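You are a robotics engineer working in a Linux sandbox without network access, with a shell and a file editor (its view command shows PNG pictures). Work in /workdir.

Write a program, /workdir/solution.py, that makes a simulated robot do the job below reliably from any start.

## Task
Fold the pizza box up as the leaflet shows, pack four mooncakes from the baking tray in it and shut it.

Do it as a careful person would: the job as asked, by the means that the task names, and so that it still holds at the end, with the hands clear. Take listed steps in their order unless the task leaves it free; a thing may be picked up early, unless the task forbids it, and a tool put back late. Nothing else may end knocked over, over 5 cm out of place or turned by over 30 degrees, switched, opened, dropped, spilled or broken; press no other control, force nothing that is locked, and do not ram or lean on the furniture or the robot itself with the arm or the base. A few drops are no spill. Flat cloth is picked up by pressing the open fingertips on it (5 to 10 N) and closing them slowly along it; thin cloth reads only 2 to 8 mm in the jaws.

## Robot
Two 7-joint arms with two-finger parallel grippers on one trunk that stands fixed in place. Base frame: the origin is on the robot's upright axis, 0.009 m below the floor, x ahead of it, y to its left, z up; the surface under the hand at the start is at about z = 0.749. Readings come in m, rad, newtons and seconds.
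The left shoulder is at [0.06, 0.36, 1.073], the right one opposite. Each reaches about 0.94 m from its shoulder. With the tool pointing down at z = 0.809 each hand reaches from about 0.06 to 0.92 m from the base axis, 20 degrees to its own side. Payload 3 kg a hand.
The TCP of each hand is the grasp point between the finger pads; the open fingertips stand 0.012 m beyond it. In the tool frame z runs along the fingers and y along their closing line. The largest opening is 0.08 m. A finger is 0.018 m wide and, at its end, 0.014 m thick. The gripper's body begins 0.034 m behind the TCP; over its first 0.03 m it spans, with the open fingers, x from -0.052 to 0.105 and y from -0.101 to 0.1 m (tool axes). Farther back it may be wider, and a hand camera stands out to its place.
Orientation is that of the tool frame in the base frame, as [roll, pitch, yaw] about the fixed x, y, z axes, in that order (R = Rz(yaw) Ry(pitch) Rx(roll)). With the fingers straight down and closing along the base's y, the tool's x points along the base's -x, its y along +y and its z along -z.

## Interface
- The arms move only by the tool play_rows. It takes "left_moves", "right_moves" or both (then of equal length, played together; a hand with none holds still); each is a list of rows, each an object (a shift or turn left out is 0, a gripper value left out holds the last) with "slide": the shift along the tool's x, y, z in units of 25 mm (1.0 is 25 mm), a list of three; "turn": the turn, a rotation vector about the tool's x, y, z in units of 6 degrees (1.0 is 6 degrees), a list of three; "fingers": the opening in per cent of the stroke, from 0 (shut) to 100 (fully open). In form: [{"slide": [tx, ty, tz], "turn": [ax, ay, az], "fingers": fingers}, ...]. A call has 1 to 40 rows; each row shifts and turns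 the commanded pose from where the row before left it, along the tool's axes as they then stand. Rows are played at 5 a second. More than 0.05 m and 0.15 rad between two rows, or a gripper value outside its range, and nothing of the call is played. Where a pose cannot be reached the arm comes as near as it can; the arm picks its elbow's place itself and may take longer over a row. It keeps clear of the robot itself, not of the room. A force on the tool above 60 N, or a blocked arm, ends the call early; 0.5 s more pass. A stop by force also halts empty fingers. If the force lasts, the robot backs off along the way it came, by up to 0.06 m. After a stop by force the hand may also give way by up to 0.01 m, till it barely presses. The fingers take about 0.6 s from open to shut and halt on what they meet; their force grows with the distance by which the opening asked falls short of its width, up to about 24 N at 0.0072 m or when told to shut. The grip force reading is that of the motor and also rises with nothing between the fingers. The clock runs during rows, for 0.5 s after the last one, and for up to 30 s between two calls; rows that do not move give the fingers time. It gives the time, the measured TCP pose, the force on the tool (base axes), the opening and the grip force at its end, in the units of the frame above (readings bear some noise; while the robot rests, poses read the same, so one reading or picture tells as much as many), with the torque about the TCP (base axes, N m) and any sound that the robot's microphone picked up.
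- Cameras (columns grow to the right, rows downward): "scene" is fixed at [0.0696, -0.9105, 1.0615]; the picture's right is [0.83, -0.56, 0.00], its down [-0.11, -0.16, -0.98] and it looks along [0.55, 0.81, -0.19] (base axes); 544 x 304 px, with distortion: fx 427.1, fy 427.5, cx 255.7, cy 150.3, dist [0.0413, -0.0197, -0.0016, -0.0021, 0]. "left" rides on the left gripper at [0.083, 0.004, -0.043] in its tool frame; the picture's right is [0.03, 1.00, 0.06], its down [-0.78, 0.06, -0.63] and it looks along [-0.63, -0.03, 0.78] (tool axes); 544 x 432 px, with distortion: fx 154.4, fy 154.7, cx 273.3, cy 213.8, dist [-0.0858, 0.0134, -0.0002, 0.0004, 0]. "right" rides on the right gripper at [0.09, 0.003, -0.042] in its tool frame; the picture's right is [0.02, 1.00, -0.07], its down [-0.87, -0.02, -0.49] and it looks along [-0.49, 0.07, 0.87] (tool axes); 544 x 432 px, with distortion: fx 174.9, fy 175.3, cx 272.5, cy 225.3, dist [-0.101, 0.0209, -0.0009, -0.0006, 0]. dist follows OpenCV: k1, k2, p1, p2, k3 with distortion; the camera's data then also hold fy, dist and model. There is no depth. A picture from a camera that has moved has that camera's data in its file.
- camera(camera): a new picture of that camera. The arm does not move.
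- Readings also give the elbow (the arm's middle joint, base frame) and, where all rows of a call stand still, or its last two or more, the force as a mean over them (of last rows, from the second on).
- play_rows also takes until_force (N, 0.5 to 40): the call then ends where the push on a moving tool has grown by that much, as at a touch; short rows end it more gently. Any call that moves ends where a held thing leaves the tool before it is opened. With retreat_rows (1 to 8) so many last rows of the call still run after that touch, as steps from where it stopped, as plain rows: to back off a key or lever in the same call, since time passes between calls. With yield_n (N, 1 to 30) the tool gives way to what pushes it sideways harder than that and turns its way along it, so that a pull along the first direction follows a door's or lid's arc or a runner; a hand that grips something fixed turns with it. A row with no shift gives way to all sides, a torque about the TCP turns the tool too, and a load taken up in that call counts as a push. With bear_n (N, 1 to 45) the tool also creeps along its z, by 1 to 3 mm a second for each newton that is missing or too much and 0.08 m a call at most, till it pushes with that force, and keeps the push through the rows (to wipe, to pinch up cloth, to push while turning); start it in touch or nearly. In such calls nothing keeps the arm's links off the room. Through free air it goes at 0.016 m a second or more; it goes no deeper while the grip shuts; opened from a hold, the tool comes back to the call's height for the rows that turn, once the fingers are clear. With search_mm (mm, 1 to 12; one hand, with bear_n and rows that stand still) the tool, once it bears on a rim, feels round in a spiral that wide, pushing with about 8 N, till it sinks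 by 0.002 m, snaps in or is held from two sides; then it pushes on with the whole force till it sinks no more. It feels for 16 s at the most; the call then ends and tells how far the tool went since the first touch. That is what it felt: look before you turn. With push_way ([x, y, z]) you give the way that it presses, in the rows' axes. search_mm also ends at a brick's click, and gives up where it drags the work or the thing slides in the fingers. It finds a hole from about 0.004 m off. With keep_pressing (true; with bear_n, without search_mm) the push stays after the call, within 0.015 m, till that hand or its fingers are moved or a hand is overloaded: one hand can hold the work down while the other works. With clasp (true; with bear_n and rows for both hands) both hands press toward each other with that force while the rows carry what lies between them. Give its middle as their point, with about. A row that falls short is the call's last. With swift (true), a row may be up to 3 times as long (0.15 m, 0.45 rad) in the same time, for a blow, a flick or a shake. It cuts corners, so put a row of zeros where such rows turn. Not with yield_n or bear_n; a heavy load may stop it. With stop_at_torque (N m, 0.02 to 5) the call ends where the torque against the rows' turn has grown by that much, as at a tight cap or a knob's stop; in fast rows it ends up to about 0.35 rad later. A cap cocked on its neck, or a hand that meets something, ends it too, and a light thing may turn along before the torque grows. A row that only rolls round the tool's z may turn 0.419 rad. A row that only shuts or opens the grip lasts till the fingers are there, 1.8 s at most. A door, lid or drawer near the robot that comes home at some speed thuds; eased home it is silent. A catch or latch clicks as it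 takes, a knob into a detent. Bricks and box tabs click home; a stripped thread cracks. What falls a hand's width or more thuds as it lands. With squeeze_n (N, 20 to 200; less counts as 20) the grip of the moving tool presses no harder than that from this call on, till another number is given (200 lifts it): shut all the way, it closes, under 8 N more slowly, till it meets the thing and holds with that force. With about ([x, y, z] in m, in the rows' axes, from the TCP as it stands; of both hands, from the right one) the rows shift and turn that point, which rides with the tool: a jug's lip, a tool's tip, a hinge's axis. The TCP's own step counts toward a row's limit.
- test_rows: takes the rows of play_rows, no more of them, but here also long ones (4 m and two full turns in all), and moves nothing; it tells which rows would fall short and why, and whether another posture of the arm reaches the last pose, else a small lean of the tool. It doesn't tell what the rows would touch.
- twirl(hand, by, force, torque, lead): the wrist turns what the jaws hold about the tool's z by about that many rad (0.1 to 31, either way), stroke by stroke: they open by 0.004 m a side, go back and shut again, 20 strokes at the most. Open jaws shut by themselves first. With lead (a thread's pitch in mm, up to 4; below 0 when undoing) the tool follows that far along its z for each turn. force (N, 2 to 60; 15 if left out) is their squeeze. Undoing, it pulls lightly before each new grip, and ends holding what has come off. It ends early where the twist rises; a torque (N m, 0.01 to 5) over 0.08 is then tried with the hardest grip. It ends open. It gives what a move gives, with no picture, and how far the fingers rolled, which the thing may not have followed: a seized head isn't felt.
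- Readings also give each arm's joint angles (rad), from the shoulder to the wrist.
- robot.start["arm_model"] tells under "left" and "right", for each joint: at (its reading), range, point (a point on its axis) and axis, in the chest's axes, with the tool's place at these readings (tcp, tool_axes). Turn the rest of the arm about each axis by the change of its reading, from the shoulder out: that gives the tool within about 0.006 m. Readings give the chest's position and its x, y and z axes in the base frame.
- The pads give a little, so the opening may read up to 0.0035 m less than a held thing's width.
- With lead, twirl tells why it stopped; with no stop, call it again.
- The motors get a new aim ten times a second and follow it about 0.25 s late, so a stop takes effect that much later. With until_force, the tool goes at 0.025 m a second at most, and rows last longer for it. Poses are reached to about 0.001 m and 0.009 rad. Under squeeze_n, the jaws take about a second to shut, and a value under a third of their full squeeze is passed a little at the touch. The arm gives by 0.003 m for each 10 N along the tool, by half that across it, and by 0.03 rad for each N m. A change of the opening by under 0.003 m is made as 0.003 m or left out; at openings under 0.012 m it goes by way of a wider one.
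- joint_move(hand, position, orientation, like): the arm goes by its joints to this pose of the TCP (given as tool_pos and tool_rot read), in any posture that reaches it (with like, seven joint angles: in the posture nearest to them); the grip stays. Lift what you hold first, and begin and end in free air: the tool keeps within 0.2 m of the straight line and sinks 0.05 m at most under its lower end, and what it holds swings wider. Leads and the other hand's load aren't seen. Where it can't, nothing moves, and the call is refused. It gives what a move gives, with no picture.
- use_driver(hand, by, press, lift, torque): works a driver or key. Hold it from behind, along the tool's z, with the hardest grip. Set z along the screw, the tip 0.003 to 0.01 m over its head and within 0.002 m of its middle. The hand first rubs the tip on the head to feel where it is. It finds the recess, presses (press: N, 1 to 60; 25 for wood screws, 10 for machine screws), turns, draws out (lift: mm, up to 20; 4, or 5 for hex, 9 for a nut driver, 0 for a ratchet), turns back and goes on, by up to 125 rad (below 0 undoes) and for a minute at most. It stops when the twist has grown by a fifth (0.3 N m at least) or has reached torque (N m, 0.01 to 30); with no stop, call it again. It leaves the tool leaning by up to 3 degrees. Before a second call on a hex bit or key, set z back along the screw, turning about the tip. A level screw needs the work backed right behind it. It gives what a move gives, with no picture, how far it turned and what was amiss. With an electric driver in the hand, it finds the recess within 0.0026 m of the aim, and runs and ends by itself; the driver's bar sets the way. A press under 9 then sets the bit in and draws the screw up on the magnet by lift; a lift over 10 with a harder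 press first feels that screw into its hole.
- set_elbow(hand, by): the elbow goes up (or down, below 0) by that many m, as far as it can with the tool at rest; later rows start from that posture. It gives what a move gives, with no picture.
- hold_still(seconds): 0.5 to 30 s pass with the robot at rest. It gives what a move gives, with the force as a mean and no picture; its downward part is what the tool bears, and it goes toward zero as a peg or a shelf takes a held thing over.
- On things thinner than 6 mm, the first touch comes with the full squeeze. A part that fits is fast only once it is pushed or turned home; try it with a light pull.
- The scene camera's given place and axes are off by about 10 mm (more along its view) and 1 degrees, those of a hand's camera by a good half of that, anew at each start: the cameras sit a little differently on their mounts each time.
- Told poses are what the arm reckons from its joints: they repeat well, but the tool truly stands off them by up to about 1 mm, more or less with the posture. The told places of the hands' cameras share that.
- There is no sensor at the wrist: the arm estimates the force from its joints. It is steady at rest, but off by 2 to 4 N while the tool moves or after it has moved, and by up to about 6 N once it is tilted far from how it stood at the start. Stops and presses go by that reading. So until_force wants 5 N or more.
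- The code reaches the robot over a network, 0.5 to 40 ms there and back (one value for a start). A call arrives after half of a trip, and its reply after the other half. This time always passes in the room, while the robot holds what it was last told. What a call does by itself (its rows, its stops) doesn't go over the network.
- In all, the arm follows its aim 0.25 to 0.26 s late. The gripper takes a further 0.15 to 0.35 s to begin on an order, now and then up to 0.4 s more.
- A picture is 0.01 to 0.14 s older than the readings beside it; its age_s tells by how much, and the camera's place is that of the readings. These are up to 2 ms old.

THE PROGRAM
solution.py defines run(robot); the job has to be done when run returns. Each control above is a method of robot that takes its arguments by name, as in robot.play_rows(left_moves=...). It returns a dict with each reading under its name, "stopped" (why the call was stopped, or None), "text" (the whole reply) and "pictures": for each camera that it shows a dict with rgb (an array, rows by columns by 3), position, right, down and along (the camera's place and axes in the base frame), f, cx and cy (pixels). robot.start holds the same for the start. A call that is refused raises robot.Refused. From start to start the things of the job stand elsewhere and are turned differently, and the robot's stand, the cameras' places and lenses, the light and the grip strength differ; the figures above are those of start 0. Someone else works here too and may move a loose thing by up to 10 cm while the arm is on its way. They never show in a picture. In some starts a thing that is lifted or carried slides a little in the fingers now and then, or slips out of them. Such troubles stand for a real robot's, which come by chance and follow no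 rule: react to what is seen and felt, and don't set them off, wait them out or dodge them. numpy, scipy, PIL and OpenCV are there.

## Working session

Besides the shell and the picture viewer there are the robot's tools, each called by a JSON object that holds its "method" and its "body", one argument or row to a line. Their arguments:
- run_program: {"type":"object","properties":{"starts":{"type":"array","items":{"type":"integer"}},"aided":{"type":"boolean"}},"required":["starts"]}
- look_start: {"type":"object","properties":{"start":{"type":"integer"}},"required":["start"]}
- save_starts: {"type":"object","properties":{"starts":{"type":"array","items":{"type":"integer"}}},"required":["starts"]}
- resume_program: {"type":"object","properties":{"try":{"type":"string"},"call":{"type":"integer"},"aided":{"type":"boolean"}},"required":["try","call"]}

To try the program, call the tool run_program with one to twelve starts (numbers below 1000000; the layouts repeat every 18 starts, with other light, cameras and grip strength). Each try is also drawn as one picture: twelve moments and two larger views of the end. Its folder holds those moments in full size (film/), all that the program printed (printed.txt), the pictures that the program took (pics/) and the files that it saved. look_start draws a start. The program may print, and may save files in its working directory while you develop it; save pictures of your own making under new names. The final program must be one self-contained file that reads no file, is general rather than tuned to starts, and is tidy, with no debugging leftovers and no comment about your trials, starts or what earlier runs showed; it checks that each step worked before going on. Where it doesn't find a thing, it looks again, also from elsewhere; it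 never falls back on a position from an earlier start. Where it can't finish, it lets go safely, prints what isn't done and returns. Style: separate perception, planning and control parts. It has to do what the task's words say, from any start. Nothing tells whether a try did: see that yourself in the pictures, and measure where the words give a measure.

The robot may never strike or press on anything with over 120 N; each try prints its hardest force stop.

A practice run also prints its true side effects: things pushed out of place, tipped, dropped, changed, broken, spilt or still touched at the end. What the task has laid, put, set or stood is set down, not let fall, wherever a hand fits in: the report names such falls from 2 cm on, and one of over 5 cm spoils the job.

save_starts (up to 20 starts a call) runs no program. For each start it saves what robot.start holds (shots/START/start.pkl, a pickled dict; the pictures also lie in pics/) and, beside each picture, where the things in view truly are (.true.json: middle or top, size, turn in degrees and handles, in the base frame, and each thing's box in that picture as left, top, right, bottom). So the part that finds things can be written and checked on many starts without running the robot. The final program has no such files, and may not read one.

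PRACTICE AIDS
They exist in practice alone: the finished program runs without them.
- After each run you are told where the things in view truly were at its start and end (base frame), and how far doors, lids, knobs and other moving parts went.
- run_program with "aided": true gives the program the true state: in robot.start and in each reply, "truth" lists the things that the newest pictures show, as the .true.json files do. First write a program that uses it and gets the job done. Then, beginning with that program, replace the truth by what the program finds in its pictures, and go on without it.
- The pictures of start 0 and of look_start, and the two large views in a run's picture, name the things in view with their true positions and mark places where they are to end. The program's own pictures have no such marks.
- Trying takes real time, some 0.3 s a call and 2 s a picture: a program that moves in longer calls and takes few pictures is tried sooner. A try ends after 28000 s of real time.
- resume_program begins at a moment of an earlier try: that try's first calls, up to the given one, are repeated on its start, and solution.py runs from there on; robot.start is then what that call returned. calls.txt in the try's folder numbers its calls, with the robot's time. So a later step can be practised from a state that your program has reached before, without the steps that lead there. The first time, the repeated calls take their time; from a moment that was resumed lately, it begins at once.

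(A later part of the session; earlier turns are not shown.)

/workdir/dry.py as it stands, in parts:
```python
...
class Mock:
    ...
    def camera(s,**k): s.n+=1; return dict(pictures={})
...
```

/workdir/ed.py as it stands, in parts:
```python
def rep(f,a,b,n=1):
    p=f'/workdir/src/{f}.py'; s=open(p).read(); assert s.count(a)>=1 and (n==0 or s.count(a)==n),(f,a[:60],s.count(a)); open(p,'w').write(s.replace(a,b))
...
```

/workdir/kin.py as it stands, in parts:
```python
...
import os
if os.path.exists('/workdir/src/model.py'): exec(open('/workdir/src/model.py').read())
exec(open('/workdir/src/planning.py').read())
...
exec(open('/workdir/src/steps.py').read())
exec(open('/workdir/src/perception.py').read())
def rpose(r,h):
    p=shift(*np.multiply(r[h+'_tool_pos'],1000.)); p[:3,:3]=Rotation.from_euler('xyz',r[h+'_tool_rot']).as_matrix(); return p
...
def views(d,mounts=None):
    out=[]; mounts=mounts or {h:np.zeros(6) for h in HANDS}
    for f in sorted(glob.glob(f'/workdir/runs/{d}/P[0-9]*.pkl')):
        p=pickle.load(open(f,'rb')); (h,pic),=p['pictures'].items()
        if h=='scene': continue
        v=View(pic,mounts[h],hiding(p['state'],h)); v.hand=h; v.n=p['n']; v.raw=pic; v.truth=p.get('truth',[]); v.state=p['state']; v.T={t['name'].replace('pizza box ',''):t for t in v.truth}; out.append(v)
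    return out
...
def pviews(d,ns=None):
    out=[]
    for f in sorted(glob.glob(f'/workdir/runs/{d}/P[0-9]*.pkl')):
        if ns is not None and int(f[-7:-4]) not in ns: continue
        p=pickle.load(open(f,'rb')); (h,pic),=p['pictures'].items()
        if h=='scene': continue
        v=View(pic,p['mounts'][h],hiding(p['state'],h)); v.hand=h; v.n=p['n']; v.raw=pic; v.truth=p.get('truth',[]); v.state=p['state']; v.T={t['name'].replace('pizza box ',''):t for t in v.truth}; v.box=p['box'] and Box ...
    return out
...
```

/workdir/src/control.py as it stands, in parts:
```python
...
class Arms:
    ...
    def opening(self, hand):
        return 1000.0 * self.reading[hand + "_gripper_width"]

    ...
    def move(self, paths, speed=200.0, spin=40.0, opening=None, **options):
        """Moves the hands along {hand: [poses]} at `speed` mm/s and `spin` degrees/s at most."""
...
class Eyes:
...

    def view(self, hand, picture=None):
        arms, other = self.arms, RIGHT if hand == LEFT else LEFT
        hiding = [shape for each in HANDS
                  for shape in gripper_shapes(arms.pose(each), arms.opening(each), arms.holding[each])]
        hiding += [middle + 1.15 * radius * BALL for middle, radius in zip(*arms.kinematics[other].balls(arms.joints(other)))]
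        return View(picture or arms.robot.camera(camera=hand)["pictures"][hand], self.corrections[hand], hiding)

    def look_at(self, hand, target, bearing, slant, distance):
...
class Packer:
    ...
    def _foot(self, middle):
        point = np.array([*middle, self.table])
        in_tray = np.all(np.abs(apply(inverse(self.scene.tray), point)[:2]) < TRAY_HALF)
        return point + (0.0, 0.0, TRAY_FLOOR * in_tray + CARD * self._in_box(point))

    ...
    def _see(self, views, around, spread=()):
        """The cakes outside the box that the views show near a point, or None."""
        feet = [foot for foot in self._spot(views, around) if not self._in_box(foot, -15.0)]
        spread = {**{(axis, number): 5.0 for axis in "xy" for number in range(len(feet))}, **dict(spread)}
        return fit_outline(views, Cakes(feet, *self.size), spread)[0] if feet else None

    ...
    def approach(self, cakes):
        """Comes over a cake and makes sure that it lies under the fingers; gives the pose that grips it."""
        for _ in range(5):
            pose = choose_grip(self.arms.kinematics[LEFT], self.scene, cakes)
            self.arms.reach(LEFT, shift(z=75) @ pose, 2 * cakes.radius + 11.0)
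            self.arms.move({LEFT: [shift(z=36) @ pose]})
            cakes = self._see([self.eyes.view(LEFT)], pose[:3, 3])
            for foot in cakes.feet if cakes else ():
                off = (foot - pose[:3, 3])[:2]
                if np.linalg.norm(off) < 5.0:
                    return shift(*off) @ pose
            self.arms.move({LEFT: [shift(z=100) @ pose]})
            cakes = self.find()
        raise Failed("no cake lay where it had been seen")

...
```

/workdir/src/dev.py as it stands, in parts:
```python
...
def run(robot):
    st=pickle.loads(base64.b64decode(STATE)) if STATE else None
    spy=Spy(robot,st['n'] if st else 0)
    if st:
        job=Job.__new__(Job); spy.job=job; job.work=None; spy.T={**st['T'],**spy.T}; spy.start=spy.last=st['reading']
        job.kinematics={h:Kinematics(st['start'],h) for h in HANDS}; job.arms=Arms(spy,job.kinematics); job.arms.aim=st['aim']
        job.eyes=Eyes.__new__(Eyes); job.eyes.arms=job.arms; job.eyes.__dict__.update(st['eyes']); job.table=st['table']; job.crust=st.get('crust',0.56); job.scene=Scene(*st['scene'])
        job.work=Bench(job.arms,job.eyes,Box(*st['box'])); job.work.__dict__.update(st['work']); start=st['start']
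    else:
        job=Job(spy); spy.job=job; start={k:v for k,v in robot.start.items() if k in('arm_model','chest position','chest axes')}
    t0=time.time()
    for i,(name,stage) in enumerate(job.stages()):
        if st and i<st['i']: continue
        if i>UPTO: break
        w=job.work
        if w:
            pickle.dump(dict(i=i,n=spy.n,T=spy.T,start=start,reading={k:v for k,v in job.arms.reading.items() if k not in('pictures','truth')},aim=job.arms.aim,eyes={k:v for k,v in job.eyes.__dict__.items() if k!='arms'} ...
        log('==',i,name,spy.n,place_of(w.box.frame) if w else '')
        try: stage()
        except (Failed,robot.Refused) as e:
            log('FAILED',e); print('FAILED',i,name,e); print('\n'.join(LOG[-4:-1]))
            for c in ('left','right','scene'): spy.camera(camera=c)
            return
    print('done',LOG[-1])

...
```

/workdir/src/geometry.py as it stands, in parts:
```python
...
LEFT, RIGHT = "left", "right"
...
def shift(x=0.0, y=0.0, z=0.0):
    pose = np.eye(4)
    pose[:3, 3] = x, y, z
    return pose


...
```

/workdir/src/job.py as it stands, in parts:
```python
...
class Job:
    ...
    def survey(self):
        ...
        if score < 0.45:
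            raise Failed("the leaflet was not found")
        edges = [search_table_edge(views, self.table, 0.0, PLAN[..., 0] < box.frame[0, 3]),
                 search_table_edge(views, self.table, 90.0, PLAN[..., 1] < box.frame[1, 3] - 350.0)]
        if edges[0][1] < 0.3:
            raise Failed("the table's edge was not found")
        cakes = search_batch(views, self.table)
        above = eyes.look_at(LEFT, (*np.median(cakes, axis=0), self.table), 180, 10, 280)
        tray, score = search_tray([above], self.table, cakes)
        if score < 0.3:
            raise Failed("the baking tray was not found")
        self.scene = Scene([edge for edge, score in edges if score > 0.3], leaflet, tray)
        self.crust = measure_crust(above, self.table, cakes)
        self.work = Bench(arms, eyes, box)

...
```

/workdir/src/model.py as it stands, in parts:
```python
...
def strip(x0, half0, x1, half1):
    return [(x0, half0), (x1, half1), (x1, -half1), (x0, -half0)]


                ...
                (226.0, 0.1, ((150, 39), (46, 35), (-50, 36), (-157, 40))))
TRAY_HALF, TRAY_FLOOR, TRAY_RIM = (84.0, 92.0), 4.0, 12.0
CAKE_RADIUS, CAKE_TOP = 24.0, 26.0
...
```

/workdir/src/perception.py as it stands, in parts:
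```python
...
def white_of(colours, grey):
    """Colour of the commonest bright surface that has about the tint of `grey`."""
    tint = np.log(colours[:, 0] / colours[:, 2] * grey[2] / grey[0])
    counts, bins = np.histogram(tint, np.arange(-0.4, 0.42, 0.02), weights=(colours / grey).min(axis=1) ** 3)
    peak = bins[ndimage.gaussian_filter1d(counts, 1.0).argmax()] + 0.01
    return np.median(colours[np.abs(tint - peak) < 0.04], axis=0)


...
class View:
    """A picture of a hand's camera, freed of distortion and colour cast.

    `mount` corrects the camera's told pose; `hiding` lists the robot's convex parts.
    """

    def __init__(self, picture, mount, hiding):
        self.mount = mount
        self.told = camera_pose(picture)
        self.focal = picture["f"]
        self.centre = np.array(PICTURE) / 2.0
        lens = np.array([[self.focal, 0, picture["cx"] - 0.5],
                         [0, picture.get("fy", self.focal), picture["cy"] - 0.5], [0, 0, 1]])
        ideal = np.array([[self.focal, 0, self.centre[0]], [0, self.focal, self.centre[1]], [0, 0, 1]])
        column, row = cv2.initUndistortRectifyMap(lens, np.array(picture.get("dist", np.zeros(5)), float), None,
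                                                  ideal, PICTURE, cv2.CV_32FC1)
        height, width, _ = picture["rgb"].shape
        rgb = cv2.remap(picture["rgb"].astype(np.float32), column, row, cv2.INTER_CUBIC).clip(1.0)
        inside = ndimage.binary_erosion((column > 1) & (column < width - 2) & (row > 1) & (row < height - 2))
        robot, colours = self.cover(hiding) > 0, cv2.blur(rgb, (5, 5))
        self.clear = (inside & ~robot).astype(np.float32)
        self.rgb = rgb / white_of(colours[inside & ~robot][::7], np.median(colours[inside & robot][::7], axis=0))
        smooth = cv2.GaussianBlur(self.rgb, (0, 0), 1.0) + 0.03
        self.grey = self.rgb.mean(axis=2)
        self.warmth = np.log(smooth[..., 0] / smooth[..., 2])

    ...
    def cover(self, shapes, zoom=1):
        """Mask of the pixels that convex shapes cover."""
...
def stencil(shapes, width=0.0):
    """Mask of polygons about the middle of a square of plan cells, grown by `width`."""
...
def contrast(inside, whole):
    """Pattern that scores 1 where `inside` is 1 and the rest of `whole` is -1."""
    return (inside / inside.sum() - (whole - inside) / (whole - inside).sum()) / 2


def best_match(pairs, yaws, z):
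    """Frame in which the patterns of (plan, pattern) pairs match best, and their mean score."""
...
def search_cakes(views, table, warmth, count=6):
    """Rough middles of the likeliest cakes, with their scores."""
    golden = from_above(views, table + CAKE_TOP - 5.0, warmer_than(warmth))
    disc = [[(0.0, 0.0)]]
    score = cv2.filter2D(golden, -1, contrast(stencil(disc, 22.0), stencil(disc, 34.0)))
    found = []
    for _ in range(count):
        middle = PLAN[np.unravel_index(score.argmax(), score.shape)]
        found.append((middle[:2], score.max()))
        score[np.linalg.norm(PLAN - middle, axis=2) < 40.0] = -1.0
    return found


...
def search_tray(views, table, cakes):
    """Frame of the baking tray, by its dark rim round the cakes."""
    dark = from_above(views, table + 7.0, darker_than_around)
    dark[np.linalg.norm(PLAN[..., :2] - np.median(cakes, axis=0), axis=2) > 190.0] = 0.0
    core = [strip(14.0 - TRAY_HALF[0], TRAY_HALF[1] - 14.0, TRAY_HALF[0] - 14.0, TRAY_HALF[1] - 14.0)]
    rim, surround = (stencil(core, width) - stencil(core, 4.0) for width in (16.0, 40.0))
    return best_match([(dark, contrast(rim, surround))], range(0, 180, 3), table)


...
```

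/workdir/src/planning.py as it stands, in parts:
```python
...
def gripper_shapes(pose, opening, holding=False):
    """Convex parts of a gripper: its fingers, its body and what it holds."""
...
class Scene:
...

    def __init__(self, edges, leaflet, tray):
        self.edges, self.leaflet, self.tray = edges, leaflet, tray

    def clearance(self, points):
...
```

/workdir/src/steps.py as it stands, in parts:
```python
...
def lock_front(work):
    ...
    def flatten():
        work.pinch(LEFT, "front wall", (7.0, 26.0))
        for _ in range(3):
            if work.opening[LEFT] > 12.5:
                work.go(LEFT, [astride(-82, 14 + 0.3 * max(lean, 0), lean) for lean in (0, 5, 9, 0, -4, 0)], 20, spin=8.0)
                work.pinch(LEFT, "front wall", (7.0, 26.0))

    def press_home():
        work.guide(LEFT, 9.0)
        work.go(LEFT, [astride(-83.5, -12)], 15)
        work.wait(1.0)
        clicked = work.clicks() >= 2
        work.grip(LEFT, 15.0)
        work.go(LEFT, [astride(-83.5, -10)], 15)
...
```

```bash
cd /workdir && sed -n 132,335p src/planning.py; grep -n -A30 "^def choose_grip" src/steps.py; grep -n "CAKE_GRIP\|SLOTS =" src/*.py
```

```text
    def clearance(self, points):
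        """Distance of points from the leaflet and from the tray with its cakes; below 0 inside them."""
        sheet = LEAFLET_HEIGHT / cos(LEAFLET_LEAN) / 2
        distances = []
        for pose, half in ((self.leaflet @ turn("y", LEAFLET_LEAN) @ shift(100, 0, sheet), (100, LEAFLET_HALF, sheet)),
                           (self.leaflet @ shift(100), (100, LEAFLET_HALF, 0.0)),
                           (self.tray @ shift(z=-100), (TRAY_HALF[0] + 5, TRAY_HALF[1] + 5, 100 + CAKE_TOP))):
            beyond = np.abs(apply(inverse(pose), points)) - half
            distances.append(np.linalg.norm(beyond.clip(0), axis=-1) + beyond.max(axis=-1).clip(None, 0))
        return np.min(distances, axis=0)

    def inland(self, points):
        """Distance of points from the table's edges; below 0 where they overhang."""
        return np.min([apply(inverse(edge), points)[..., 0] for edge in self.edges], axis=0)


class Work:
    """The words in which the steps are written.  Poses are given in the box's frame."""

    def __init__(self, box, last=(), opening=()):
        self.box = box
        self.last = dict(last)
        self.opening = {LEFT: FULL_OPENING, RIGHT: FULL_OPENING, **dict(opening)}

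    def play(self, paths, speed, spin=40.0, opening=None):
        """Moves the hands along {hand: [poses]}."""
        for hand, path in paths.items():
            self.last[hand] = path[-1]
            if opening is not None:
                self.opening[hand] = opening

    def go(self, hand, poses, speed=200.0, **options):
        self.play({hand: poses}, speed, **options)

    def together(self, left, right, speed):
        self.play({LEFT: left, RIGHT: right}, speed)

    def by(self, hand, step, speed=200.0):
        self.go(hand, [shift(*step) @ self.last[hand]], speed)

    def reach(self, hand, pose, opening=None, swivel=None):
        """Goes through free air, rolling the wrist and swinging the elbow as needed."""
        Work.play(self, {hand: [pose]}, 0.0, opening=opening)

    def carry(self, route):
        """Takes the box, with both hands as they stand to it, through a row of frames."""

    def grip(self, hand, opening):
        self.opening[hand] = opening

    def guide(self, hand, gap):
        """Closes the fingers so lightly on a part that they can still slide along it."""
        self.opening[hand] = gap

    def pinch(self, hand, part, thickness=(1.5, 5.0)):
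        """Shuts the fingers on a part of the box and makes sure that they hold it."""
        self.opening[hand] = thickness[1]

    def wait(self, seconds):
        """Gives a crease the time to set."""

    def feel_table(self, hand):
        """Learns how high the table is under a hand that hovers just over it."""

    def clicks(self):
        """How many clicks have been heard."""
        return 2

    def expect(self, angles):
        self.box = Box(self.box.frame, {**self.box.angles, **angles})

    def look(self, hands, spread=()):
        """Measures the box's place, and whatever else `spread` names; gives the views."""

    def verify(self, hand, angles, spread=(), tolerance=15.0):
        """Looks whether a step has brought its panels to `angles`; if not, it has to be done again."""
        self.expect(angles)

    def require(self, condition, problem, outcome=Failed):
        """Ends the step unless the condition holds."""


class Rehearsal(Work):
    """Goes through steps in thought for many places of the box at once and notes how tight they get."""

    ROOM = {"joints": 16.0, "arms": 35.0, "trunk": 40.0, "things": 25.0, "box": 15.0, "edge": 40.0}

    def __init__(self, kinematics, scene, frames, box, last=(), opening=()):
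        super().__init__(box, (), opening)
        self.kinematics, self.scene, self.frames = kinematics, scene, frames
        self.joints, self.balls = {}, {}
        self.room, self.lack = dict.fromkeys(self.ROOM, np.inf), 0.0
        for hand, pose in dict(last).items():
            self.reach(hand, pose)

    def _note(self, kind, room):
        self.room[kind] = np.minimum(self.room[kind], room.reshape(len(self.frames), -1).min(axis=1))

    def _settle(self, weight):
        for kind, wanted in self.ROOM.items():
            self.lack = self.lack + weight * np.clip(1.0 - self.room[kind] / wanted, 0.0, None) ** 2
            self.room[kind] = np.inf

    def _stand(self, hand, pose, swivel=None):
        arm = self.kinematics[hand]
        self.joints[hand], miss = arm.solve(self.frames @ pose, swivel, None if swivel else self.joints[hand])
        middles, radii = self.balls[hand] = arm.balls(self.joints[hand])
        tips = apply(self.frames @ pose, [(0.0, side * (self.opening[hand] / 2 + 7), 3.0) for side in (1, -1)])
        self._note("joints", arm.margin(self.joints[hand]) - miss)
        self._note("trunk", np.linalg.norm(middles[:, 3:, :2], axis=2) - radii[3:] - 70.0)
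        self._note("things", self.scene.clearance(middles) - radii)
        self._note("things", self.scene.clearance(tips) - 12.0)

    def _compare_arms(self):
        if len(self.balls) == 2:
            (a, radii_a), (b, radii_b) = self.balls.values()
            squares = dot(a, a)[:, :, None] + dot(b, b)[:, None] - 2 * a @ np.swapaxes(b, 1, 2)
            self._note("arms", np.sqrt(np.abs(squares)) - radii_a[:, None] - radii_b)

    def play(self, paths, speed, spin=40.0, opening=None):
        steps = cut_paths(self.last, paths, 60.0, 25.0)
        super().play(paths, speed, opening=opening)
        for poses in zip(*steps.values()):
            for hand, pose in zip(steps, poses):
                self._stand(hand, pose)
            self._compare_arms()

    def reach(self, hand, pose, opening=None, swivel=None):
        super().reach(hand, pose, opening)
        self._stand(hand, pose, swivel or SWIVEL[hand])
        self._compare_arms()

    def expect(self, angles):
        super().expect(angles)
        outline = apply(self.frames, Box(np.eye(4), self.box.angles).carry(*Box.marks[:2])[::5])
        self._note("box", self.scene.clearance(outline))
        self._note("edge", self.scene.inland(apply(self.frames, np.r_[outline_of("floor", 0), [(LID_END, -30, 0)]])))

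    def carry(self, route):
        self._settle(1.0)
        for self.frames in route:
            for hand, pose in self.last.items():
                self._stand(hand, pose)
            self._compare_arms()
            self.expect({})
            self._settle(0.35)

    def cost(self, step, *arguments):
        """How badly a step lacks room; 0 where it has plenty, 1 or more where something would touch."""
        self.lack = 0.0
        self.expect({})
        step(self, *arguments)
        self._settle(1.0)
        return self.lack


def frames_at(places, z):
    return np.array([flat_pose(x, y, z, yaw) for x, y, yaw in places])


def place_of(frame):
    return np.array([frame[0, 3], frame[1, 3], wrap(yaw_of(frame) + 90.0) - 90.0])


def places_round(middle, steps, counts):
    spans = [step * np.arange(-count, count + 1) for step, count in zip(steps, counts)]
    return middle + np.stack(np.meshgrid(*spans), axis=-1).reshape(-1, 3)


def choose_place(kinematics, scene, work, steps, held):
    """The frame, near the present one if possible, in which the box leaves most room for the steps."""
    here, z = place_of(work.box.frame), work.box.frame[2, 3]

    def best(places):
        travel = np.linalg.norm((places - here) * (1.0, 1.0, 3.0), axis=1)
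        cost = 0.1 * (travel > 0) + 0.0004 * travel + (travel / 900.0) ** 2
        if held:
            route = [frames_at(here + share * (places - here), z) for share in (0.35, 0.7, 1.0)]
            trial = Rehearsal(kinematics, scene, route[0], work.box, work.last, work.opening)
            cost += trial.cost(Rehearsal.carry, route)
        else:
            trial = Rehearsal(kinematics, scene, frames_at(places, z), work.box)
        return places[(cost + sum(trial.cost(*step) for step in steps)).argmin()]

    rough = best(places_round(here if held else (530.0, -150.0, -90.0), (24.0, 44.0, 8.0), (4, 4, 4)))
    return frames_at([best(places_round(rough, (7.0, 12.0, 2.5), (3, 3, 3)))], z)[0]


def cut_paths(start, paths, length, angle):
    """Cuts {hand: [poses]} into steps no longer than `length` and `angle`, equally many for each hand."""
    steps = {hand: [] for hand in paths}
    last = start
    for k in range(max(len(path) for path in paths.values())):
        goal = {hand: path[min(k, len(path) - 1)] for hand, path in paths.items()}
        count = 1 + int(max(max(np.linalg.norm(goal[hand][:3, 3] - last[hand][:3, 3]) / length,
                                np.linalg.norm(rotation_between(last[hand], goal[hand])) / angle) for hand in paths))
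        for hand in paths:
            steps[hand] += [blend(last[hand], goal[hand], (i + 1) / count) for i in range(count)]
        last = goal
    return steps
433:def choose_grip(arm, scene, cakes):
434-    """The left hand's pose on the cake where arm and fingers have most room."""
435-    poses = np.array([tool(foot + (0.0, 0.0, CAKE_GRIP), bearing) for foot in cakes.feet for bearing in range(40, 231, 10)])
436-    joints, miss = arm.solve(poses, SWIVEL[LEFT])
437-    middles, radii = arm.balls(joints)
438-    others = np.abs(apply(inverse(poses), cakes.feet)[..., :2])
439-    gaps = np.linalg.norm((np.abs(others - (0.0, cakes.radius + 12.5)) - (9.0, 8.0)).clip(0), axis=2) - cakes.radius
440-    gaps[others.max(axis=2) < 1.0] = np.inf
441-    rooms = np.array([(arm.margin(joints) - miss) / 16.0, (scene.clearance(middles) - radii).min(axis=1) / 25.0,
442-                      gaps.min(axis=1) / 12.0])
443-    return poses[(((1.0 - rooms).clip(0) ** 2).sum(axis=0) + 0.0005 * np.abs(yaw_of(poses) % 360 - 160)).argmin()]
444-
445-
446-def shut_lid(work):
447-    """The left hand stops the box and tucks the flap in while the right one brings the lid down."""
448-    def stop(x, z, lean=65.0):
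449-        return tool((x, 0, z), 0, lean, 180, tip=(9, 0, 12))
450-
451-    def span(lid, x=0.0, z=40.0):
452-        slope = 90.0 - lid
453-        lean = slope + np.degrees(np.arcsin((SKIN + (WALL + SKIN - z) * cos(slope) - SKIN * sin(slope)) / FULL_OPENING))
454-        return tool((HALF_LENGTH + SKIN + x, -9, z), -90, lean, 0, tip=(0, -40, 12))
455-
456-    def on_flap(angle):
457-        x, _, z = apply(lid_frame(90, 70) @ shift(LID_LENGTH) @ turn("y", -angle), (26, 0, -SKIN))
458-        return stop(x, z, 55)
459-
460-    work.reach(LEFT, stop(-110, 120), 70.0)
461-    back = look_at_lid(work, HANDS)[0] - 9.0
462-    work.go(LEFT, [stop(-100, 46)])
463-    work.go(LEFT, [stop(-88, 46)], 30)
src/control.py:347:            work.go(LEFT, [cake_hold(slot, CARD + CAKE_GRIP)], 60)
src/steps.py:409:CAKE_GRIP = 9.5
src/steps.py:410:SLOTS = ((30.0, 30.0), (30.0, -30.0), (-30.0, 30.0), (-30.0, -30.0))
src/steps.py:430:        work.reach(LEFT, cake_hold(slot, CARD + CAKE_GRIP), 56.0)
src/steps.py:435:    poses = np.array([tool(foot + (0.0, 0.0, CAKE_GRIP), bearing) for foot in cakes.feet for bearing in range(40, 231, 10)])
```

```bash
cd /workdir && cp -r src old/src_102 && cat > tmp/e.py <<'EOF'
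from ed import *
rep('perception.py','''    `mount` corrects the camera's told pose; `hiding` lists the robot's convex parts.
    """

    def __init__(self, picture, mount, hiding):''','''    `mount` corrects the camera's told pose; `gripper` lists the convex parts of the grey gripper that carries
    the camera, and `hiding` those of all that may hide the table.
    """

    def __init__(self, picture, mount, gripper, hiding):''')
rep('perception.py','''        robot, colours = self.cover(hiding) > 0, cv2.blur(rgb, (5, 5))
        self.clear = (inside & ~robot).astype(np.float32)
        self.rgb = rgb / white_of(colours[inside & ~robot][::7], np.median(colours[inside & robot][::7], axis=0))
''','''        clear, colours = inside & (self.cover(hiding) == 0), cv2.blur(rgb, (5, 5))
        on_gripper = inside & (ndimage.distance_transform_edt(self.cover(gripper)) > 0.12 * self.focal)
        self.clear = clear.astype(np.float32)
        self.rgb = rgb / white_of(colours[clear][::7], np.median(colours[on_gripper][::7], axis=0))
''')
rep('perception.py','''    """Frame of the baking tray, by its dark rim round the cakes."""''','''    """Frame, score and half size of the baking tray, by its dark rim round the cakes."""''')
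rep('perception.py','''    core = [strip(14.0 - TRAY_HALF[0], TRAY_HALF[1] - 14.0, TRAY_HALF[0] - 14.0, TRAY_HALF[1] - 14.0)]
    rim, surround = (stencil(core, width) - stencil(core, 4.0) for width in (16.0, 40.0))
    return best_match([(dark, contrast(rim, surround))], range(0, 180, 3), table)
''','''    found = []
    for half in np.outer((0.92, 0.96, 1.0, 1.04, 1.08), TRAY_HALF):
        x, y = half - 14.0
        rim, surround = (stencil([strip(-x, y, x, y)], width) - stencil([strip(-x, y, x, y)], 4.0) for width in (16.0, 40.0))
        found.append((*best_match([(dark, contrast(rim, surround))], range(0, 180, 3), table), half))
    return max(found, key=lambda match: match[1])
''')
rep('model.py','TRAY_HALF, TRAY_FLOOR, TRAY_RIM = (84.0, 92.0), 4.0, 12.0','TRAY_HALF, TRAY_FLOOR = (84.0, 93.0), 4.0')
rep('planning.py','''    def __init__(self, edges, leaflet, tray):
        self.edges, self.leaflet, self.tray = edges, leaflet, tray
''','''    def __init__(self, edges, leaflet, tray, tray_half):
        self.edges, self.leaflet, self.tray, self.tray_half = edges, leaflet, tray, tray_half
''')
rep('planning.py','(TRAY_HALF[0] + 5, TRAY_HALF[1] + 5, 100 + CAKE_TOP)','(*(self.tray_half + 5), 100 + CAKE_TOP)')
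rep('control.py','< TRAY_HALF)','< self.scene.tray_half)')
rep('job.py','tray, score = search_tray(','tray, score, tray_half = search_tray(')
rep('job.py','leaflet, tray)','leaflet, tray, tray_half)')
rep('control.py','''        return View(picture or arms.robot.camera(camera=hand)["pictures"][hand], self.corrections[hand], hiding)
''','''        picture = arms.robot.camera(camera=hand)["pictures"][hand]
        return View(picture, self.corrections[hand], gripper_shapes(arms.pose(hand), arms.opening(hand)), hiding)
''')
rep('control.py','def view(self, hand, picture=None):','def view(self, hand):')
rep('control.py','''            self.arms.move({LEFT: [shift(z=36) @ pose]})
            cakes = self._see([self.eyes.view(LEFT)], pose[:3, 3])
            for foot in cakes.feet if cakes else ():
                off = (foot - pose[:3, 3])[:2]
                if np.linalg.norm(off) < 5.0:
                    return shift(*off) @ pose
''','''            for _ in range(3):
                self.arms.move({LEFT: [shift(z=36) @ pose]})
                cakes = self._see([self.eyes.view(LEFT)], pose[:3, 3])
                offsets = [(foot - pose[:3, 3])[:2] for foot in cakes.feet] if cakes else []
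                off = min(offsets, key=np.linalg.norm, default=np.inf)
                if np.linalg.norm(off) > 15.0:
                    break
                pose = shift(*off) @ pose
                if np.linalg.norm(off) < 5.0:
                    return pose
''')
rep('dev.py','job.scene.tray)','job.scene.tray,job.scene.tray_half)')
EOF
./q tmp/e.py; grep -n "\.view(" src/*.py | grep -v "view(hand)\|view(LEFT)\|view(RIGHT)"; sed -i "s/View(pic,mounts\[h\],hiding(p\['state'\],h))/View(pic,mounts[h],own(p['state'],h),hiding(p['state'],h))/; s/View(pic,p\['mounts'\]\[h\],hiding(p\['state'\],h))/View(pic,p['mounts'][h],own(p['state'],h),hiding(p['state'],h))/" kin.py; cat >> kin.py <<'EOF'
def own(st,h): return gripper_shapes(rpose(st,h),1000*st[h+'_gripper_width'])
EOF
./mk.py; cat q
```

```text
#!/bin/bash
cd /workdir && PYTHONPATH=$PYTHONPATH:/workdir python3 "$@"Traceback (most recent call last):
  File "/workdir/tmp/e.py", line 2, in <module>
    rep('perception.py','''    `mount` corrects the camera's told pose; `hiding` lists the robot's convex parts.
    ~~~^^^^^^^^^^^^^^^^^^^^^^^^^^^^^^^^^^^^^^^^^^^^^^^^^^^^^^^^^^^^^^^^^^^^^^^^^^^^^^^^^^^^^^^^^^^^^^^^^^^^^^^^^
        """
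        ^^^
    ...<4 lines>...
    
    
        def __init__(self, picture, mount, gripper, hiding):''')
        ^^^^^^^^^^^^^^^^^^^^^^^^^^^^^^^^^^^^^^^^^^^^^^^^^^^^^^^^
  File "/workdir/ed.py", line 2, in rep
    p=f'/workdir/src/{f}.py'; s=open(p).read(); assert s.count(a)>=1 and (n==0 or s.count(a)==n),(f,a[:60],s.count(a)); open(p,'w').write(s.replace(a,b))
                                ~~~~^^^
FileNotFoundError: [Errno 2] No such file or directory: '/workdir/src/perception.py.py'
```

{"method": "run_program", "body": {
  "starts": [74,75,77,78,79,80],
  "aided": true
}}

```text
start 74: the program ran to its end; ended at 846 s after 512 calls; force stops 0; side effects: none; picture: runs/103_start74/film.png
truly, at the start (base frame, m): pizza box middle [0.503, -0.211, 0.739], turned 164.0 degrees; mooncake middle [0.573, 0.108, 0.752], turned -115.0 degrees; pizza box inside top [0.503, -0.212, 0.74], turned 164.0 degrees; mooncake middle [0.708, 0.095, 0.752], turned -38.0 degrees; mooncake middle [0.632, 0.057, 0.752], turned -168.0 degrees; mooncake middle [0.631, 0.19, 0.752], turned 169.0 degrees; pizza box left side middle [0.605, -0.239, 0.739], turned to 0.0 degrees (shut 90.0, open 0.0); box leaflet middle [0.814, -0.306, 0.87], turned -85.0 degrees; pizza box left back ear middle [0.575, -0.345, 0.739], turned to 0.0 degrees (shut 90.0, open 0.0); pizza box left front ear middle [0.635, -0.131, 0.739], turned to -0.0 degrees (shut 90.0, open 0.0); pizza box back wall middle [0.474, -0.317, 0.739], turned to -0.0 degrees (shut 90.0, open 0.0); pizza box front wall middle [0.533, -0.104, 0.739], turned to -0.0 degrees (shut 90.0, open 0.0); pizza box wall top middle [0.541, -0.078, 0.739], turned to -0.0 degrees (shut 90.0, open 0.0); pizza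 box inner wall middle [0.548, -0.052, 0.739], turned to 0.0 degrees (shut 90.0, open 0.0); pizza box left lid wing middle [0.536, -0.448, 0.739], turned to 0.0 degrees (shut 90.0, open 0.0); pizza box right side middle [0.402, -0.182, 0.739], turned to 0.0 degrees (shut 90.0, open 0.0)
truly, at the end (base frame, m): pizza box wall top middle [0.457, -0.16, 0.787], turned to 89.4 degrees (shut 90.0, open 0.0); pizza box lid middle [0.475, -0.249, 0.784], turned to 94.5 degrees (shut 90.0, open 0.0); pizza box right lid wing middle [0.4, -0.261, 0.765], turned to 94.3 degrees (shut 90.0, open 0.0); pizza box right side middle [0.394, -0.258, 0.763], turned to 90.5 degrees (shut 90.0, open 0.0); pizza box inner wall middle [0.458, -0.164, 0.763], turned to 89.7 degrees (shut 90.0, open 0.0); pizza box lid flap middle [0.459, -0.169, 0.761], turned to 85.2 degrees (shut 90.0, open 0.0); pizza box front wall middle [0.457, -0.157, 0.763], turned to 89.4 degrees (shut 90.0, open 0.0); pizza box back wall middle [0.49, -0.328, 0.763], turned to 87.5 degrees (shut 90.0, open 0.0); pizza box left side middle [0.554, -0.227, 0.763], turned to 89.5 degrees (shut 90.0, open 0.0); box leaflet middle [0.814, -0.306, 0.87], turned -85.0 degrees; baking tray middle [0.632, 0.104, 0.743], turned -142.0 degrees
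truly, parts that move: pizza box left side turns from 90 (shut) to 0 (open) degrees: 0 at the start, 0 to 99.2 on the way, 89.5 at the end; pizza box left back ear turns from 90 (shut) to 0 (open) degrees: 0 at the start, 0 to 156.9 on the way, 89.5 at the end; pizza box left front ear turns from 90 (shut) to 0 (open) degrees: -0 at the start, -0 to 137.3 on the way, 89.6 at the end; pizza box back wall turns from 90 (shut) to 0 (open) degrees: -0 at the start, -0.5 to 90.5 on the way, 87.5 at the end; pizza box front wall turns from 90 (shut) to 0 (open) degrees: -0 at the start, -0 to 90.7 on the way, 89.4 at the end; pizza box wall top turns from 90 (shut) to 0 (open) degrees: -0 at the start, -0 to 96.4 on the way, 89.4 at the end; pizza box inner wall turns from 90 (shut) to 0 (open) degrees: 0 at the start, 0 to 99.5 on the way, 89.7 at the end; pizza box left lid wing turns from 90 (shut) to 0 (open) degrees: 0 at the start, 0 to 159.6 on the way, 94.5 at the end
done 512 LOOK 1.00 #1,-1,1 y-0 BW=86(88) LID=92(94)

start 75: the program ran to its end; ended at 805 s after 467 calls; force stops 0; side effects: none; picture: runs/103_start75/film.png
truly, at the start (base frame, m): pizza box middle [0.547, -0.152, 0.75], turned -174.0 degrees; mooncake middle [0.572, 0.393, 0.764], turned -102.0 degrees; pizza box inside top [0.547, -0.153, 0.751], turned -174.0 degrees; mooncake middle [0.516, 0.326, 0.764], turned 44.0 degrees; mooncake middle [0.444, 0.367, 0.764], turned -19.0 degrees; mooncake middle [0.51, 0.455, 0.764], turned -117.0 degrees; baking tray middle [0.497, 0.395, 0.755], turned -41.0 degrees; pizza box right front ear middle [0.43, -0.051, 0.75], turned to -0.0 degrees (shut 90.0, open 0.0); pizza box front wall middle [0.535, -0.042, 0.75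], turned to -0.0 degrees (shut 90.0, open 0.0); pizza box wall top middle [0.532, -0.014, 0.75], turned to -0.0 degrees (shut 90.0, open 0.0); pizza box inner wall middle [0.529, 0.013, 0.75], turned to 0.0 degrees (shut 90.0, open 0.0); pizza box right side middle [0.442, -0.163, 0.75], turned to 0.0 degrees (shut 90.0, open 0.0); pizza box left front ear middle [0.64, -0.029, 0.75], turned to -0.0 degrees (shut 90.0, open 0.0); pizza box left side middle [0.652, -0.141, 0.75], turned to 0.0 degrees (shut 90.0, open 0.0); pizza box right back ear middle [0.453, -0.272, 0.75], turned to 0.0 degrees (shut 90.0, open 0.0); pizza box back wall middle [0.558, -0.262, 0.75], turned to -0.0 degrees (shut 90.0, open 0.0)
truly, at the end (base frame, m): pizza box wall top middle [0.551, -0.087, 0.798], turned to 89.3 degrees (shut 90.0, open 0.0); pizza box lid middle [0.568, -0.175, 0.796], turned to 93.6 degrees (shut 90.0, open 0.0); pizza box right lid wing middle [0.493, -0.187, 0.778], turned to 93.3 degrees (shut 90.0, open 0.0); pizza box right side middle [0.487, -0.184, 0.774], turned to 90.0 degrees (shut 90.0, open 0.0); pizza box lid flap middle [0.552, -0.095, 0.775], turned to 86.1 degrees (shut 90.0, open 0.0); pizza box inner wall middle [0.552, -0.09, 0.774], turned to 89.9 degrees (shut 90.0, open 0.0); pizza box front wall middle [0.55, -0.083, 0.774], turned to 89.4 degrees (shut 90.0, open 0.0); pizza box back wall middle [0.584, -0.254, 0.774], turned to 87.4 degrees (shut 90.0, open 0.0); pizza box left side middle [0.647, -0.153, 0.774], turned to 89.4 degrees (shut 90.0, open 0.0); box leaflet middle [0.843, -0.056, 0.881], turned -66.0 degrees
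truly, parts that move: pizza box right front ear turns from 90 (shut) to 0 (open) degrees: -0 at the start, -5.3 to 140.8 on the way, 89.6 at the end; pizza box front wall turns from 90 (shut) to 0 (open) degrees: -0 at the start, -0 to 90.7 on the way, 89.4 at the end; pizza box wall top turns from 90 (shut) to 0 (open) degrees: -0 at the start, -0 to 96.4 on the way, 89.3 at the end; pizza box inner wall turns from 90 (shut) to 0 (open) degrees: 0 at the start, 0 to 99.7 on the way, 89.9 at the end; pizza box right side turns from 90 (shut) to 0 (open) degrees: 0 at the start, 0 to 138.3 on the way, 90 at the end; pizza box left front ear turns from 90 (shut) to 0 (open) degrees: -0 at the start, -0 to 138 on the way, 89.6 at the end; pizza box left side turns from 90 (shut) to 0 (open) degrees: 0 at the start, 0 to 99.4 on the way, 89.4 at the end; pizza box right back ear turns from 90 (shut) to 0 (open) degrees: 0 at the start, -5.5 to 156.7 on the way, 89.4 at the end
done 467 LOOK 0.99 #-0,2,1 y-0 BW=86(87) LID=93(94)

start 77: the program ran to its end; ended at 749 s after 441 calls; force stops 0; side effects: none; picture: runs/103_start77/film.png
truly, at the start (base frame, m): pizza box middle [0.557, 0.0, 0.749], turned -179.0 degrees; mooncake middle [0.578, 0.317, 0.763], turned -34.0 degrees; pizza box inside top [0.557, -0.002, 0.75], turned -179.0 degrees; mooncake middle [0.553, 0.43, 0.763], turned 82.0 degrees; mooncake middle [0.515, 0.331, 0.763], turned -74.0 degrees; mooncake middle [0.651, 0.357, 0.763], turned 170.0 degrees; pizza box right side middle [0.451, -0.002, 0.749], turned to 0.0 degrees (shut 90.0, open 0.0); pizza box right back ear middle [0.453, -0.112, 0.749], turned to 0.0 degrees (shut 90.0, open 0.0); baking tray middle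 [0.579, 0.363, 0.753], turned -120.0 degrees; pizza box back wall middle [0.559, -0.111, 0.749], turned to -0.0 degrees (shut 90.0, open 0.0); pizza box right front ear middle [0.449, 0.11, 0.749], turned to -0.0 degrees (shut 90.0, open 0.0); pizza box front wall middle [0.554, 0.111, 0.749], turned to -0.0 degrees (shut 90.0, open 0.0); pizza box right lid wing middle [0.465, -0.221, 0.749], turned to 0.0 degrees (shut 90.0, open 0.0); pizza box left side middle [0.662, 0.002, 0.749], turned to 0.0 degrees (shut 90.0, open 0.0); pizza box lid middle [0.561, -0.216, 0.749], turned to 0.0 degrees (shut 90.0, open 0.0); pizza box left back ear middle [0.664, -0.108, 0.749], turned to 0.0 degrees (shut 90.0, open 0.0)
truly, at the end (base frame, m): pizza box middle [0.58, -0.156, 0.749], turned -171.0 degrees; pizza box wall top middle [0.566, -0.074, 0.797], turned to 89.3 degrees (shut 90.0, open 0.0); pizza box lid middle [0.581, -0.163, 0.794], turned to 94.5 degrees (shut 90.0, open 0.0); pizza box right lid wing middle [0.506, -0.173, 0.775], turned to 94.3 degrees (shut 90.0, open 0.0); pizza box right side middle [0.5, -0.169, 0.773], turned to 90.8 degrees (shut 90.0, open 0.0); pizza box inner wall middle [0.567, -0.077, 0.773], turned to 89.8 degrees (shut 90.0, open 0.0); pizza box lid flap middle [0.568, -0.082, 0.771], turned to 85.2 degrees (shut 90.0, open 0.0); pizza box front wall middle [0.566, -0.07, 0.773], turned to 89.4 degrees (shut 90.0, open 0.0); pizza box back wall middle [0.594, -0.243, 0.773], turned to 87.5 degrees (shut 90.0, open 0.0); pizza box left side middle [0.66, -0.143, 0.773], turned to 89.5 degrees (shut 90.0, open 0.0)
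truly, parts that move: pizza box right side turns from 90 (shut) to 0 (open) degrees: 0 at the start, 0 to 138.7 on the way, 90.8 at the end; pizza box right back ear turns from 90 (shut) to 0 (open) degrees: 0 at the start, -5.8 to 157.3 on the way, 89.5 at the end; pizza box back wall turns from 90 (shut) to 0 (open) degrees: -0 at the start, -0.8 to 90.5 on the way, 87.5 at the end; pizza box right front ear turns from 90 (shut) to 0 (open) degrees: -0 at the start, -5.7 to 135.7 on the way, 89.6 at the end; pizza box front wall turns from 90 (shut) to 0 (open) degrees: -0 at the start, -0 to 90.6 on the way, 89.4 at the end; pizza box right lid wing turns from 90 (shut) to 0 (open) degrees: 0 at the start, 0 to 159.1 on the way, 94.3 at the end; pizza box left side turns from 90 (shut) to 0 (open) degrees: 0 at the start, 0 to 98.9 on the way, 89.5 at the end; pizza box lid turns from 90 (shut) to 0 (open) degrees: 0 at the start, -4.3 to 94.5 on the way, 94.5 at the end
done 441 LOOK 1.00 #2,1,1 y-1 BW=87(88) LID=93(94)

start 78: the program ran to its end; ended at 756 s after 446 calls; force stops 0; side effects: none; picture: runs/103_start78/film.png
truly, at the start (base frame, m): pizza box middle [0.532, -0.189, 0.743], turned 133.0 degrees; mooncake middle [0.554, 0.086, 0.757], turned 39.0 degrees; pizza box inside top [0.531, -0.19, 0.744], turned 133.0 degrees; mooncake middle [0.627, 0.059, 0.757], turned -17.0 degrees; mooncake middle [0.556, 0.165, 0.757], turned 32.0 degrees; mooncake middle [0.645, 0.127, 0.757], turned -28.0 degrees; pizza box left side middle [0.604, -0.267, 0.743], turned to -0.0 degrees (shut 90.0, open 0.0); pizza box front wall middle [0.614, -0.114, 0.743], turned to -0.0 degrees (shut 90.0, open 0.0); pizza box left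 front ear middle [0.687, -0.19, 0.743], turned to -0.0 degrees (shut 90.0, open 0.0); pizza box back wall middle [0.451, -0.264, 0.743], turned to -0.0 degrees (shut 90.0, open 0.0); pizza box left back ear middle [0.523, -0.341, 0.743], turned to 0.0 degrees (shut 90.0, open 0.0); pizza box wall top middle [0.634, -0.095, 0.743], turned to -0.0 degrees (shut 90.0, open 0.0); baking tray middle [0.603, 0.11, 0.747], turned 2.0 degrees; pizza box right side middle [0.461, -0.111, 0.743], turned to 0.0 degrees (shut 90.0, open 0.0); pizza box inner wall middle [0.654, -0.077, 0.743], turned to 0.0 degrees (shut 90.0, open 0.0); pizza box right front ear middle [0.543, -0.035, 0.743], turned to -0.0 degrees (shut 90.0, open 0.0)
truly, at the end (base frame, m): pizza box wall top middle [0.478, -0.154, 0.791], turned to 89.1 degrees (shut 90.0, open 0.0); pizza box lid middle [0.484, -0.244, 0.789], turned to 93.5 degrees (shut 90.0, open 0.0); pizza box right lid wing middle [0.408, -0.246, 0.77], turned to 94.7 degrees (shut 90.0, open 0.0); pizza box right side middle [0.402, -0.242, 0.767], turned to 89.4 degrees (shut 90.0, open 0.0); pizza box lid flap middle [0.478, -0.162, 0.767], turned to 86.3 degrees (shut 90.0, open 0.0); pizza box inner wall middle [0.478, -0.157, 0.767], turned to 90.1 degrees (shut 90.0, open 0.0); pizza box front wall middle [0.478, -0.15, 0.767], turned to 89.4 degrees (shut 90.0, open 0.0); pizza box back wall middle [0.489, -0.324, 0.767], turned to 88.1 degrees (shut 90.0, open 0.0); pizza box left side middle [0.565, -0.232, 0.767], turned to 89.4 degrees (shut 90.0, open 0.0); baking tray middle [0.603, 0.11, 0.747], turned 2.0 degrees; box leaflet middle [0.835, -0.12, 0.874], turned -89.0 degrees
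truly, parts that move: pizza box left side turns from 90 (shut) to 0 (open) degrees: -0 at the start, -0.1 to 99.4 on the way, 89.4 at the end; pizza box front wall turns from 90 (shut) to 0 (open) degrees: -0 at the start, -0 to 90.6 on the way, 89.4 at the end; pizza box left front ear turns from 90 (shut) to 0 (open) degrees: -0 at the start, -0 to 136.7 on the way, 89.6 at the end; pizza box back wall turns from 90 (shut) to 0 (open) degrees: -0 at the start, -0.4 to 90.5 on the way, 88.1 at the end; pizza box left back ear turns from 90 (shut) to 0 (open) degrees: 0 at the start, 0 to 156.3 on the way, 90.3 at the end; pizza box wall top turns from 90 (shut) to 0 (open) degrees: -0 at the start, -0 to 97.6 on the way, 89.1 at the end; pizza box right side turns from 90 (shut) to 0 (open) degrees: 0 at the start, 0 to 138.3 on the way, 89.4 at the end; pizza box inner wall turns from 90 (shut) to 0 (open) degrees: 0 at the start, 0 to 106.9 on the way, 90.1 at the end
done 446 LOOK 1.00 #1,-0,1 y0 BW=87(88) LID=93(94)

start 79: the program ran to its end; ended at 749 s after 442 calls; force stops 0; side effects: none; picture: runs/103_start79/film.png
truly, at the start (base frame, m): pizza box middle [0.535, -0.112, 0.741], turned 175.0 degrees; mooncake middle [0.505, 0.259, 0.755], turned 148.0 degrees; pizza box inside top [0.535, -0.114, 0.743], turned 175.0 degrees; mooncake middle [0.634, 0.268, 0.755], turned -99.0 degrees; mooncake middle [0.578, 0.213, 0.755], turned -109.0 degrees; mooncake middle [0.564, 0.338, 0.755], turned -140.0 degrees; baking tray middle [0.584, 0.269, 0.746], turned 56.0 degrees; pizza box right side middle [0.429, -0.104, 0.741], turned to 0.0 degrees (shut 90.0, open 0.0); pizza box right front ear middle [0.439, 0.008,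 0.741], turned to -0.0 degrees (shut 90.0, open 0.0); pizza box front wall middle [0.544, -0.002, 0.741], turned to -0.0 degrees (shut 90.0, open 0.0); pizza box wall top middle [0.546, 0.025, 0.741], turned to -0.0 degrees (shut 90.0, open 0.0); pizza box inner wall middle [0.548, 0.052, 0.741], turned to 0.0 degrees (shut 90.0, open 0.0); pizza box right back ear middle [0.421, -0.214, 0.741], turned to 0.0 degrees (shut 90.0, open 0.0); pizza box left side middle [0.64, -0.121, 0.741], turned to 0.0 degrees (shut 90.0, open 0.0); pizza box back wall middle [0.526, -0.223, 0.741], turned to -0.0 degrees (shut 90.0, open 0.0); pizza box left front ear middle [0.649, -0.009, 0.741], turned to -0.0 degrees (shut 90.0, open 0.0)
truly, at the end (base frame, m): pizza box wall top middle [0.565, -0.075, 0.789], turned to 89.6 degrees (shut 90.0, open 0.0); pizza box lid middle [0.575, -0.165, 0.787], turned to 93.9 degrees (shut 90.0, open 0.0); pizza box right lid wing middle [0.5, -0.171, 0.769], turned to 94.7 degrees (shut 90.0, open 0.0); pizza box lid flap middle [0.566, -0.083, 0.766], turned to 85.8 degrees (shut 90.0, open 0.0); pizza box right side middle [0.494, -0.167, 0.766], turned to 90.6 degrees (shut 90.0, open 0.0); pizza box inner wall middle [0.565, -0.079, 0.766], turned to 89.5 degrees (shut 90.0, open 0.0); pizza box front wall middle [0.564, -0.072, 0.766], turned to 89.4 degrees (shut 90.0, open 0.0); pizza box back wall middle [0.584, -0.245, 0.766], turned to 87.5 degrees (shut 90.0, open 0.0); pizza box left side middle [0.656, -0.149, 0.766], turned to 89.4 degrees (shut 90.0, open 0.0); box leaflet middle [0.867, -0.041, 0.873], turned -82.0 degrees; baking tray middle [0.584, 0.269, 0.746], turned 56.0 degrees
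truly, parts that move: pizza box right side turns from 90 (shut) to 0 (open) degrees: 0 at the start, 0 to 138.7 on the way, 90.6 at the end; pizza box right front ear turns from 90 (shut) to 0 (open) degrees: -0 at the start, -6 to 139.9 on the way, 89.6 at the end; pizza box front wall turns from 90 (shut) to 0 (open) degrees: -0 at the start, -0 to 90.7 on the way, 89.4 at the end; pizza box wall top turns from 90 (shut) to 0 (open) degrees: -0 at the start, -0 to 97.5 on the way, 89.6 at the end; pizza box inner wall turns from 90 (shut) to 0 (open) degrees: 0 at the start, 0 to 104.8 on the way, 89.5 at the end; pizza box right back ear turns from 90 (shut) to 0 (open) degrees: 0 at the start, -6.2 to 156.5 on the way, 89.5 at the end; pizza box left side turns from 90 (shut) to 0 (open) degrees: 0 at the start, 0 to 97.2 on the way, 89.4 at the end; pizza box back wall turns from 90 (shut) to 0 (open) degrees: -0 at the start, -0.9 to 90.5 on the way, 87.5 at the end
done 442 LOOK 1.00 #-1,0,1 y0 BW=86(88) LID=92(94)

start 80: the program ran to its end; ended at 770 s after 453 calls; force stops 0; side effects: none; picture: runs/103_start80/film.png
truly, at the start (base frame, m): pizza box middle [0.532, -0.24, 0.75], turned 171.0 degrees; mooncake middle [0.742, 0.08, 0.763], turned 27.0 degrees; pizza box inside top [0.531, -0.242, 0.751], turned 171.0 degrees; mooncake middle [0.683, 0.029, 0.763], turned -139.0 degrees; mooncake middle [0.598, 0.118, 0.763], turned 76.0 degrees; mooncake middle [0.651, 0.168, 0.763], turned -49.0 degrees; pizza box back wall middle [0.515, -0.349, 0.75], turned to -0.0 degrees (shut 90.0, open 0.0); pizza box left back ear middle [0.619, -0.365, 0.75], turned to 0.0 degrees (shut 90.0, open 0.0); pizza box lid middle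 [0.499, -0.454, 0.75], turned to 0.0 degrees (shut 90.0, open 0.0); pizza box left lid wing middle [0.593, -0.471, 0.75], turned to 0.0 degrees (shut 90.0, open 0.0); pizza box left side middle [0.636, -0.256, 0.75], turned to 0.0 degrees (shut 90.0, open 0.0); pizza box right back ear middle [0.411, -0.333, 0.75], turned to 0.0 degrees (shut 90.0, open 0.0); box leaflet middle [0.802, -0.284, 0.881], turned -110.0 degrees; pizza box right lid wing middle [0.404, -0.442, 0.75], turned to 0.0 degrees (shut 90.0, open 0.0); pizza box right side middle [0.427, -0.224, 0.75], turned to 0.0 degrees (shut 90.0, open 0.0); pizza box lid flap middle [0.483, -0.554, 0.75], turned to 0.0 degrees (shut 90.0, open 0.0)
truly, at the end (base frame, m): pizza box middle [0.47, -0.249, 0.75], turned -167.0 degrees; pizza box wall top middle [0.452, -0.168, 0.798], turned to 87.8 degrees (shut 90.0, open 0.0); pizza box lid middle [0.472, -0.256, 0.795], turned to 94.5 degrees (shut 90.0, open 0.0); pizza box right lid wing middle [0.398, -0.27, 0.776], turned to 95.5 degrees (shut 90.0, open 0.0); pizza box right side middle [0.391, -0.267, 0.774], turned to 90.5 degrees (shut 90.0, open 0.0); pizza box lid flap middle [0.454, -0.176, 0.772], turned to 85.2 degrees (shut 90.0, open 0.0); pizza box front wall middle [0.451, -0.164, 0.774], turned to 89.4 degrees (shut 90.0, open 0.0); pizza box back wall middle [0.489, -0.335, 0.774], turned to 87.5 degrees (shut 90.0, open 0.0); pizza box left side middle [0.55, -0.231, 0.774], turned to 89.5 degrees (shut 90.0, open 0.0); box leaflet middle [0.802, -0.284, 0.881], turned -110.0 degrees; baking tray middle [0.671, 0.105, 0.755], turned -138.0 degrees
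truly, parts that move: pizza box back wall turns from 90 (shut) to 0 (open) degrees: -0 at the start, -0.4 to 90.5 on the way, 87.5 at the end; pizza box left back ear turns from 90 (shut) to 0 (open) degrees: 0 at the start, 0 to 158.4 on the way, 89.6 at the end; pizza box lid turns from 90 (shut) to 0 (open) degrees: 0 at the start, -4.8 to 94.5 on the way, 94.5 at the end; pizza box left lid wing turns from 90 (shut) to 0 (open) degrees: 0 at the start, 0 to 160.3 on the way, 94.6 at the end; pizza box left side turns from 90 (shut) to 0 (open) degrees: 0 at the start, 0 to 97.7 on the way, 89.5 at the end; pizza box right back ear turns from 90 (shut) to 0 (open) degrees: 0 at the start, -7 to 157.1 on the way, 89.5 at the end; pizza box right lid wing turns from 90 (shut) to 0 (open) degrees: 0 at the start, 0 to 161.7 on the way, 95.5 at the end; pizza box right side turns from 90 (shut) to 0 (open) degrees: 0 at the start, 0 to 139.4 on the way, 90.5 at the end
done 453 LOOK 1.00 #1,-0,1 y0 BW=87(88) LID=92(94)
```

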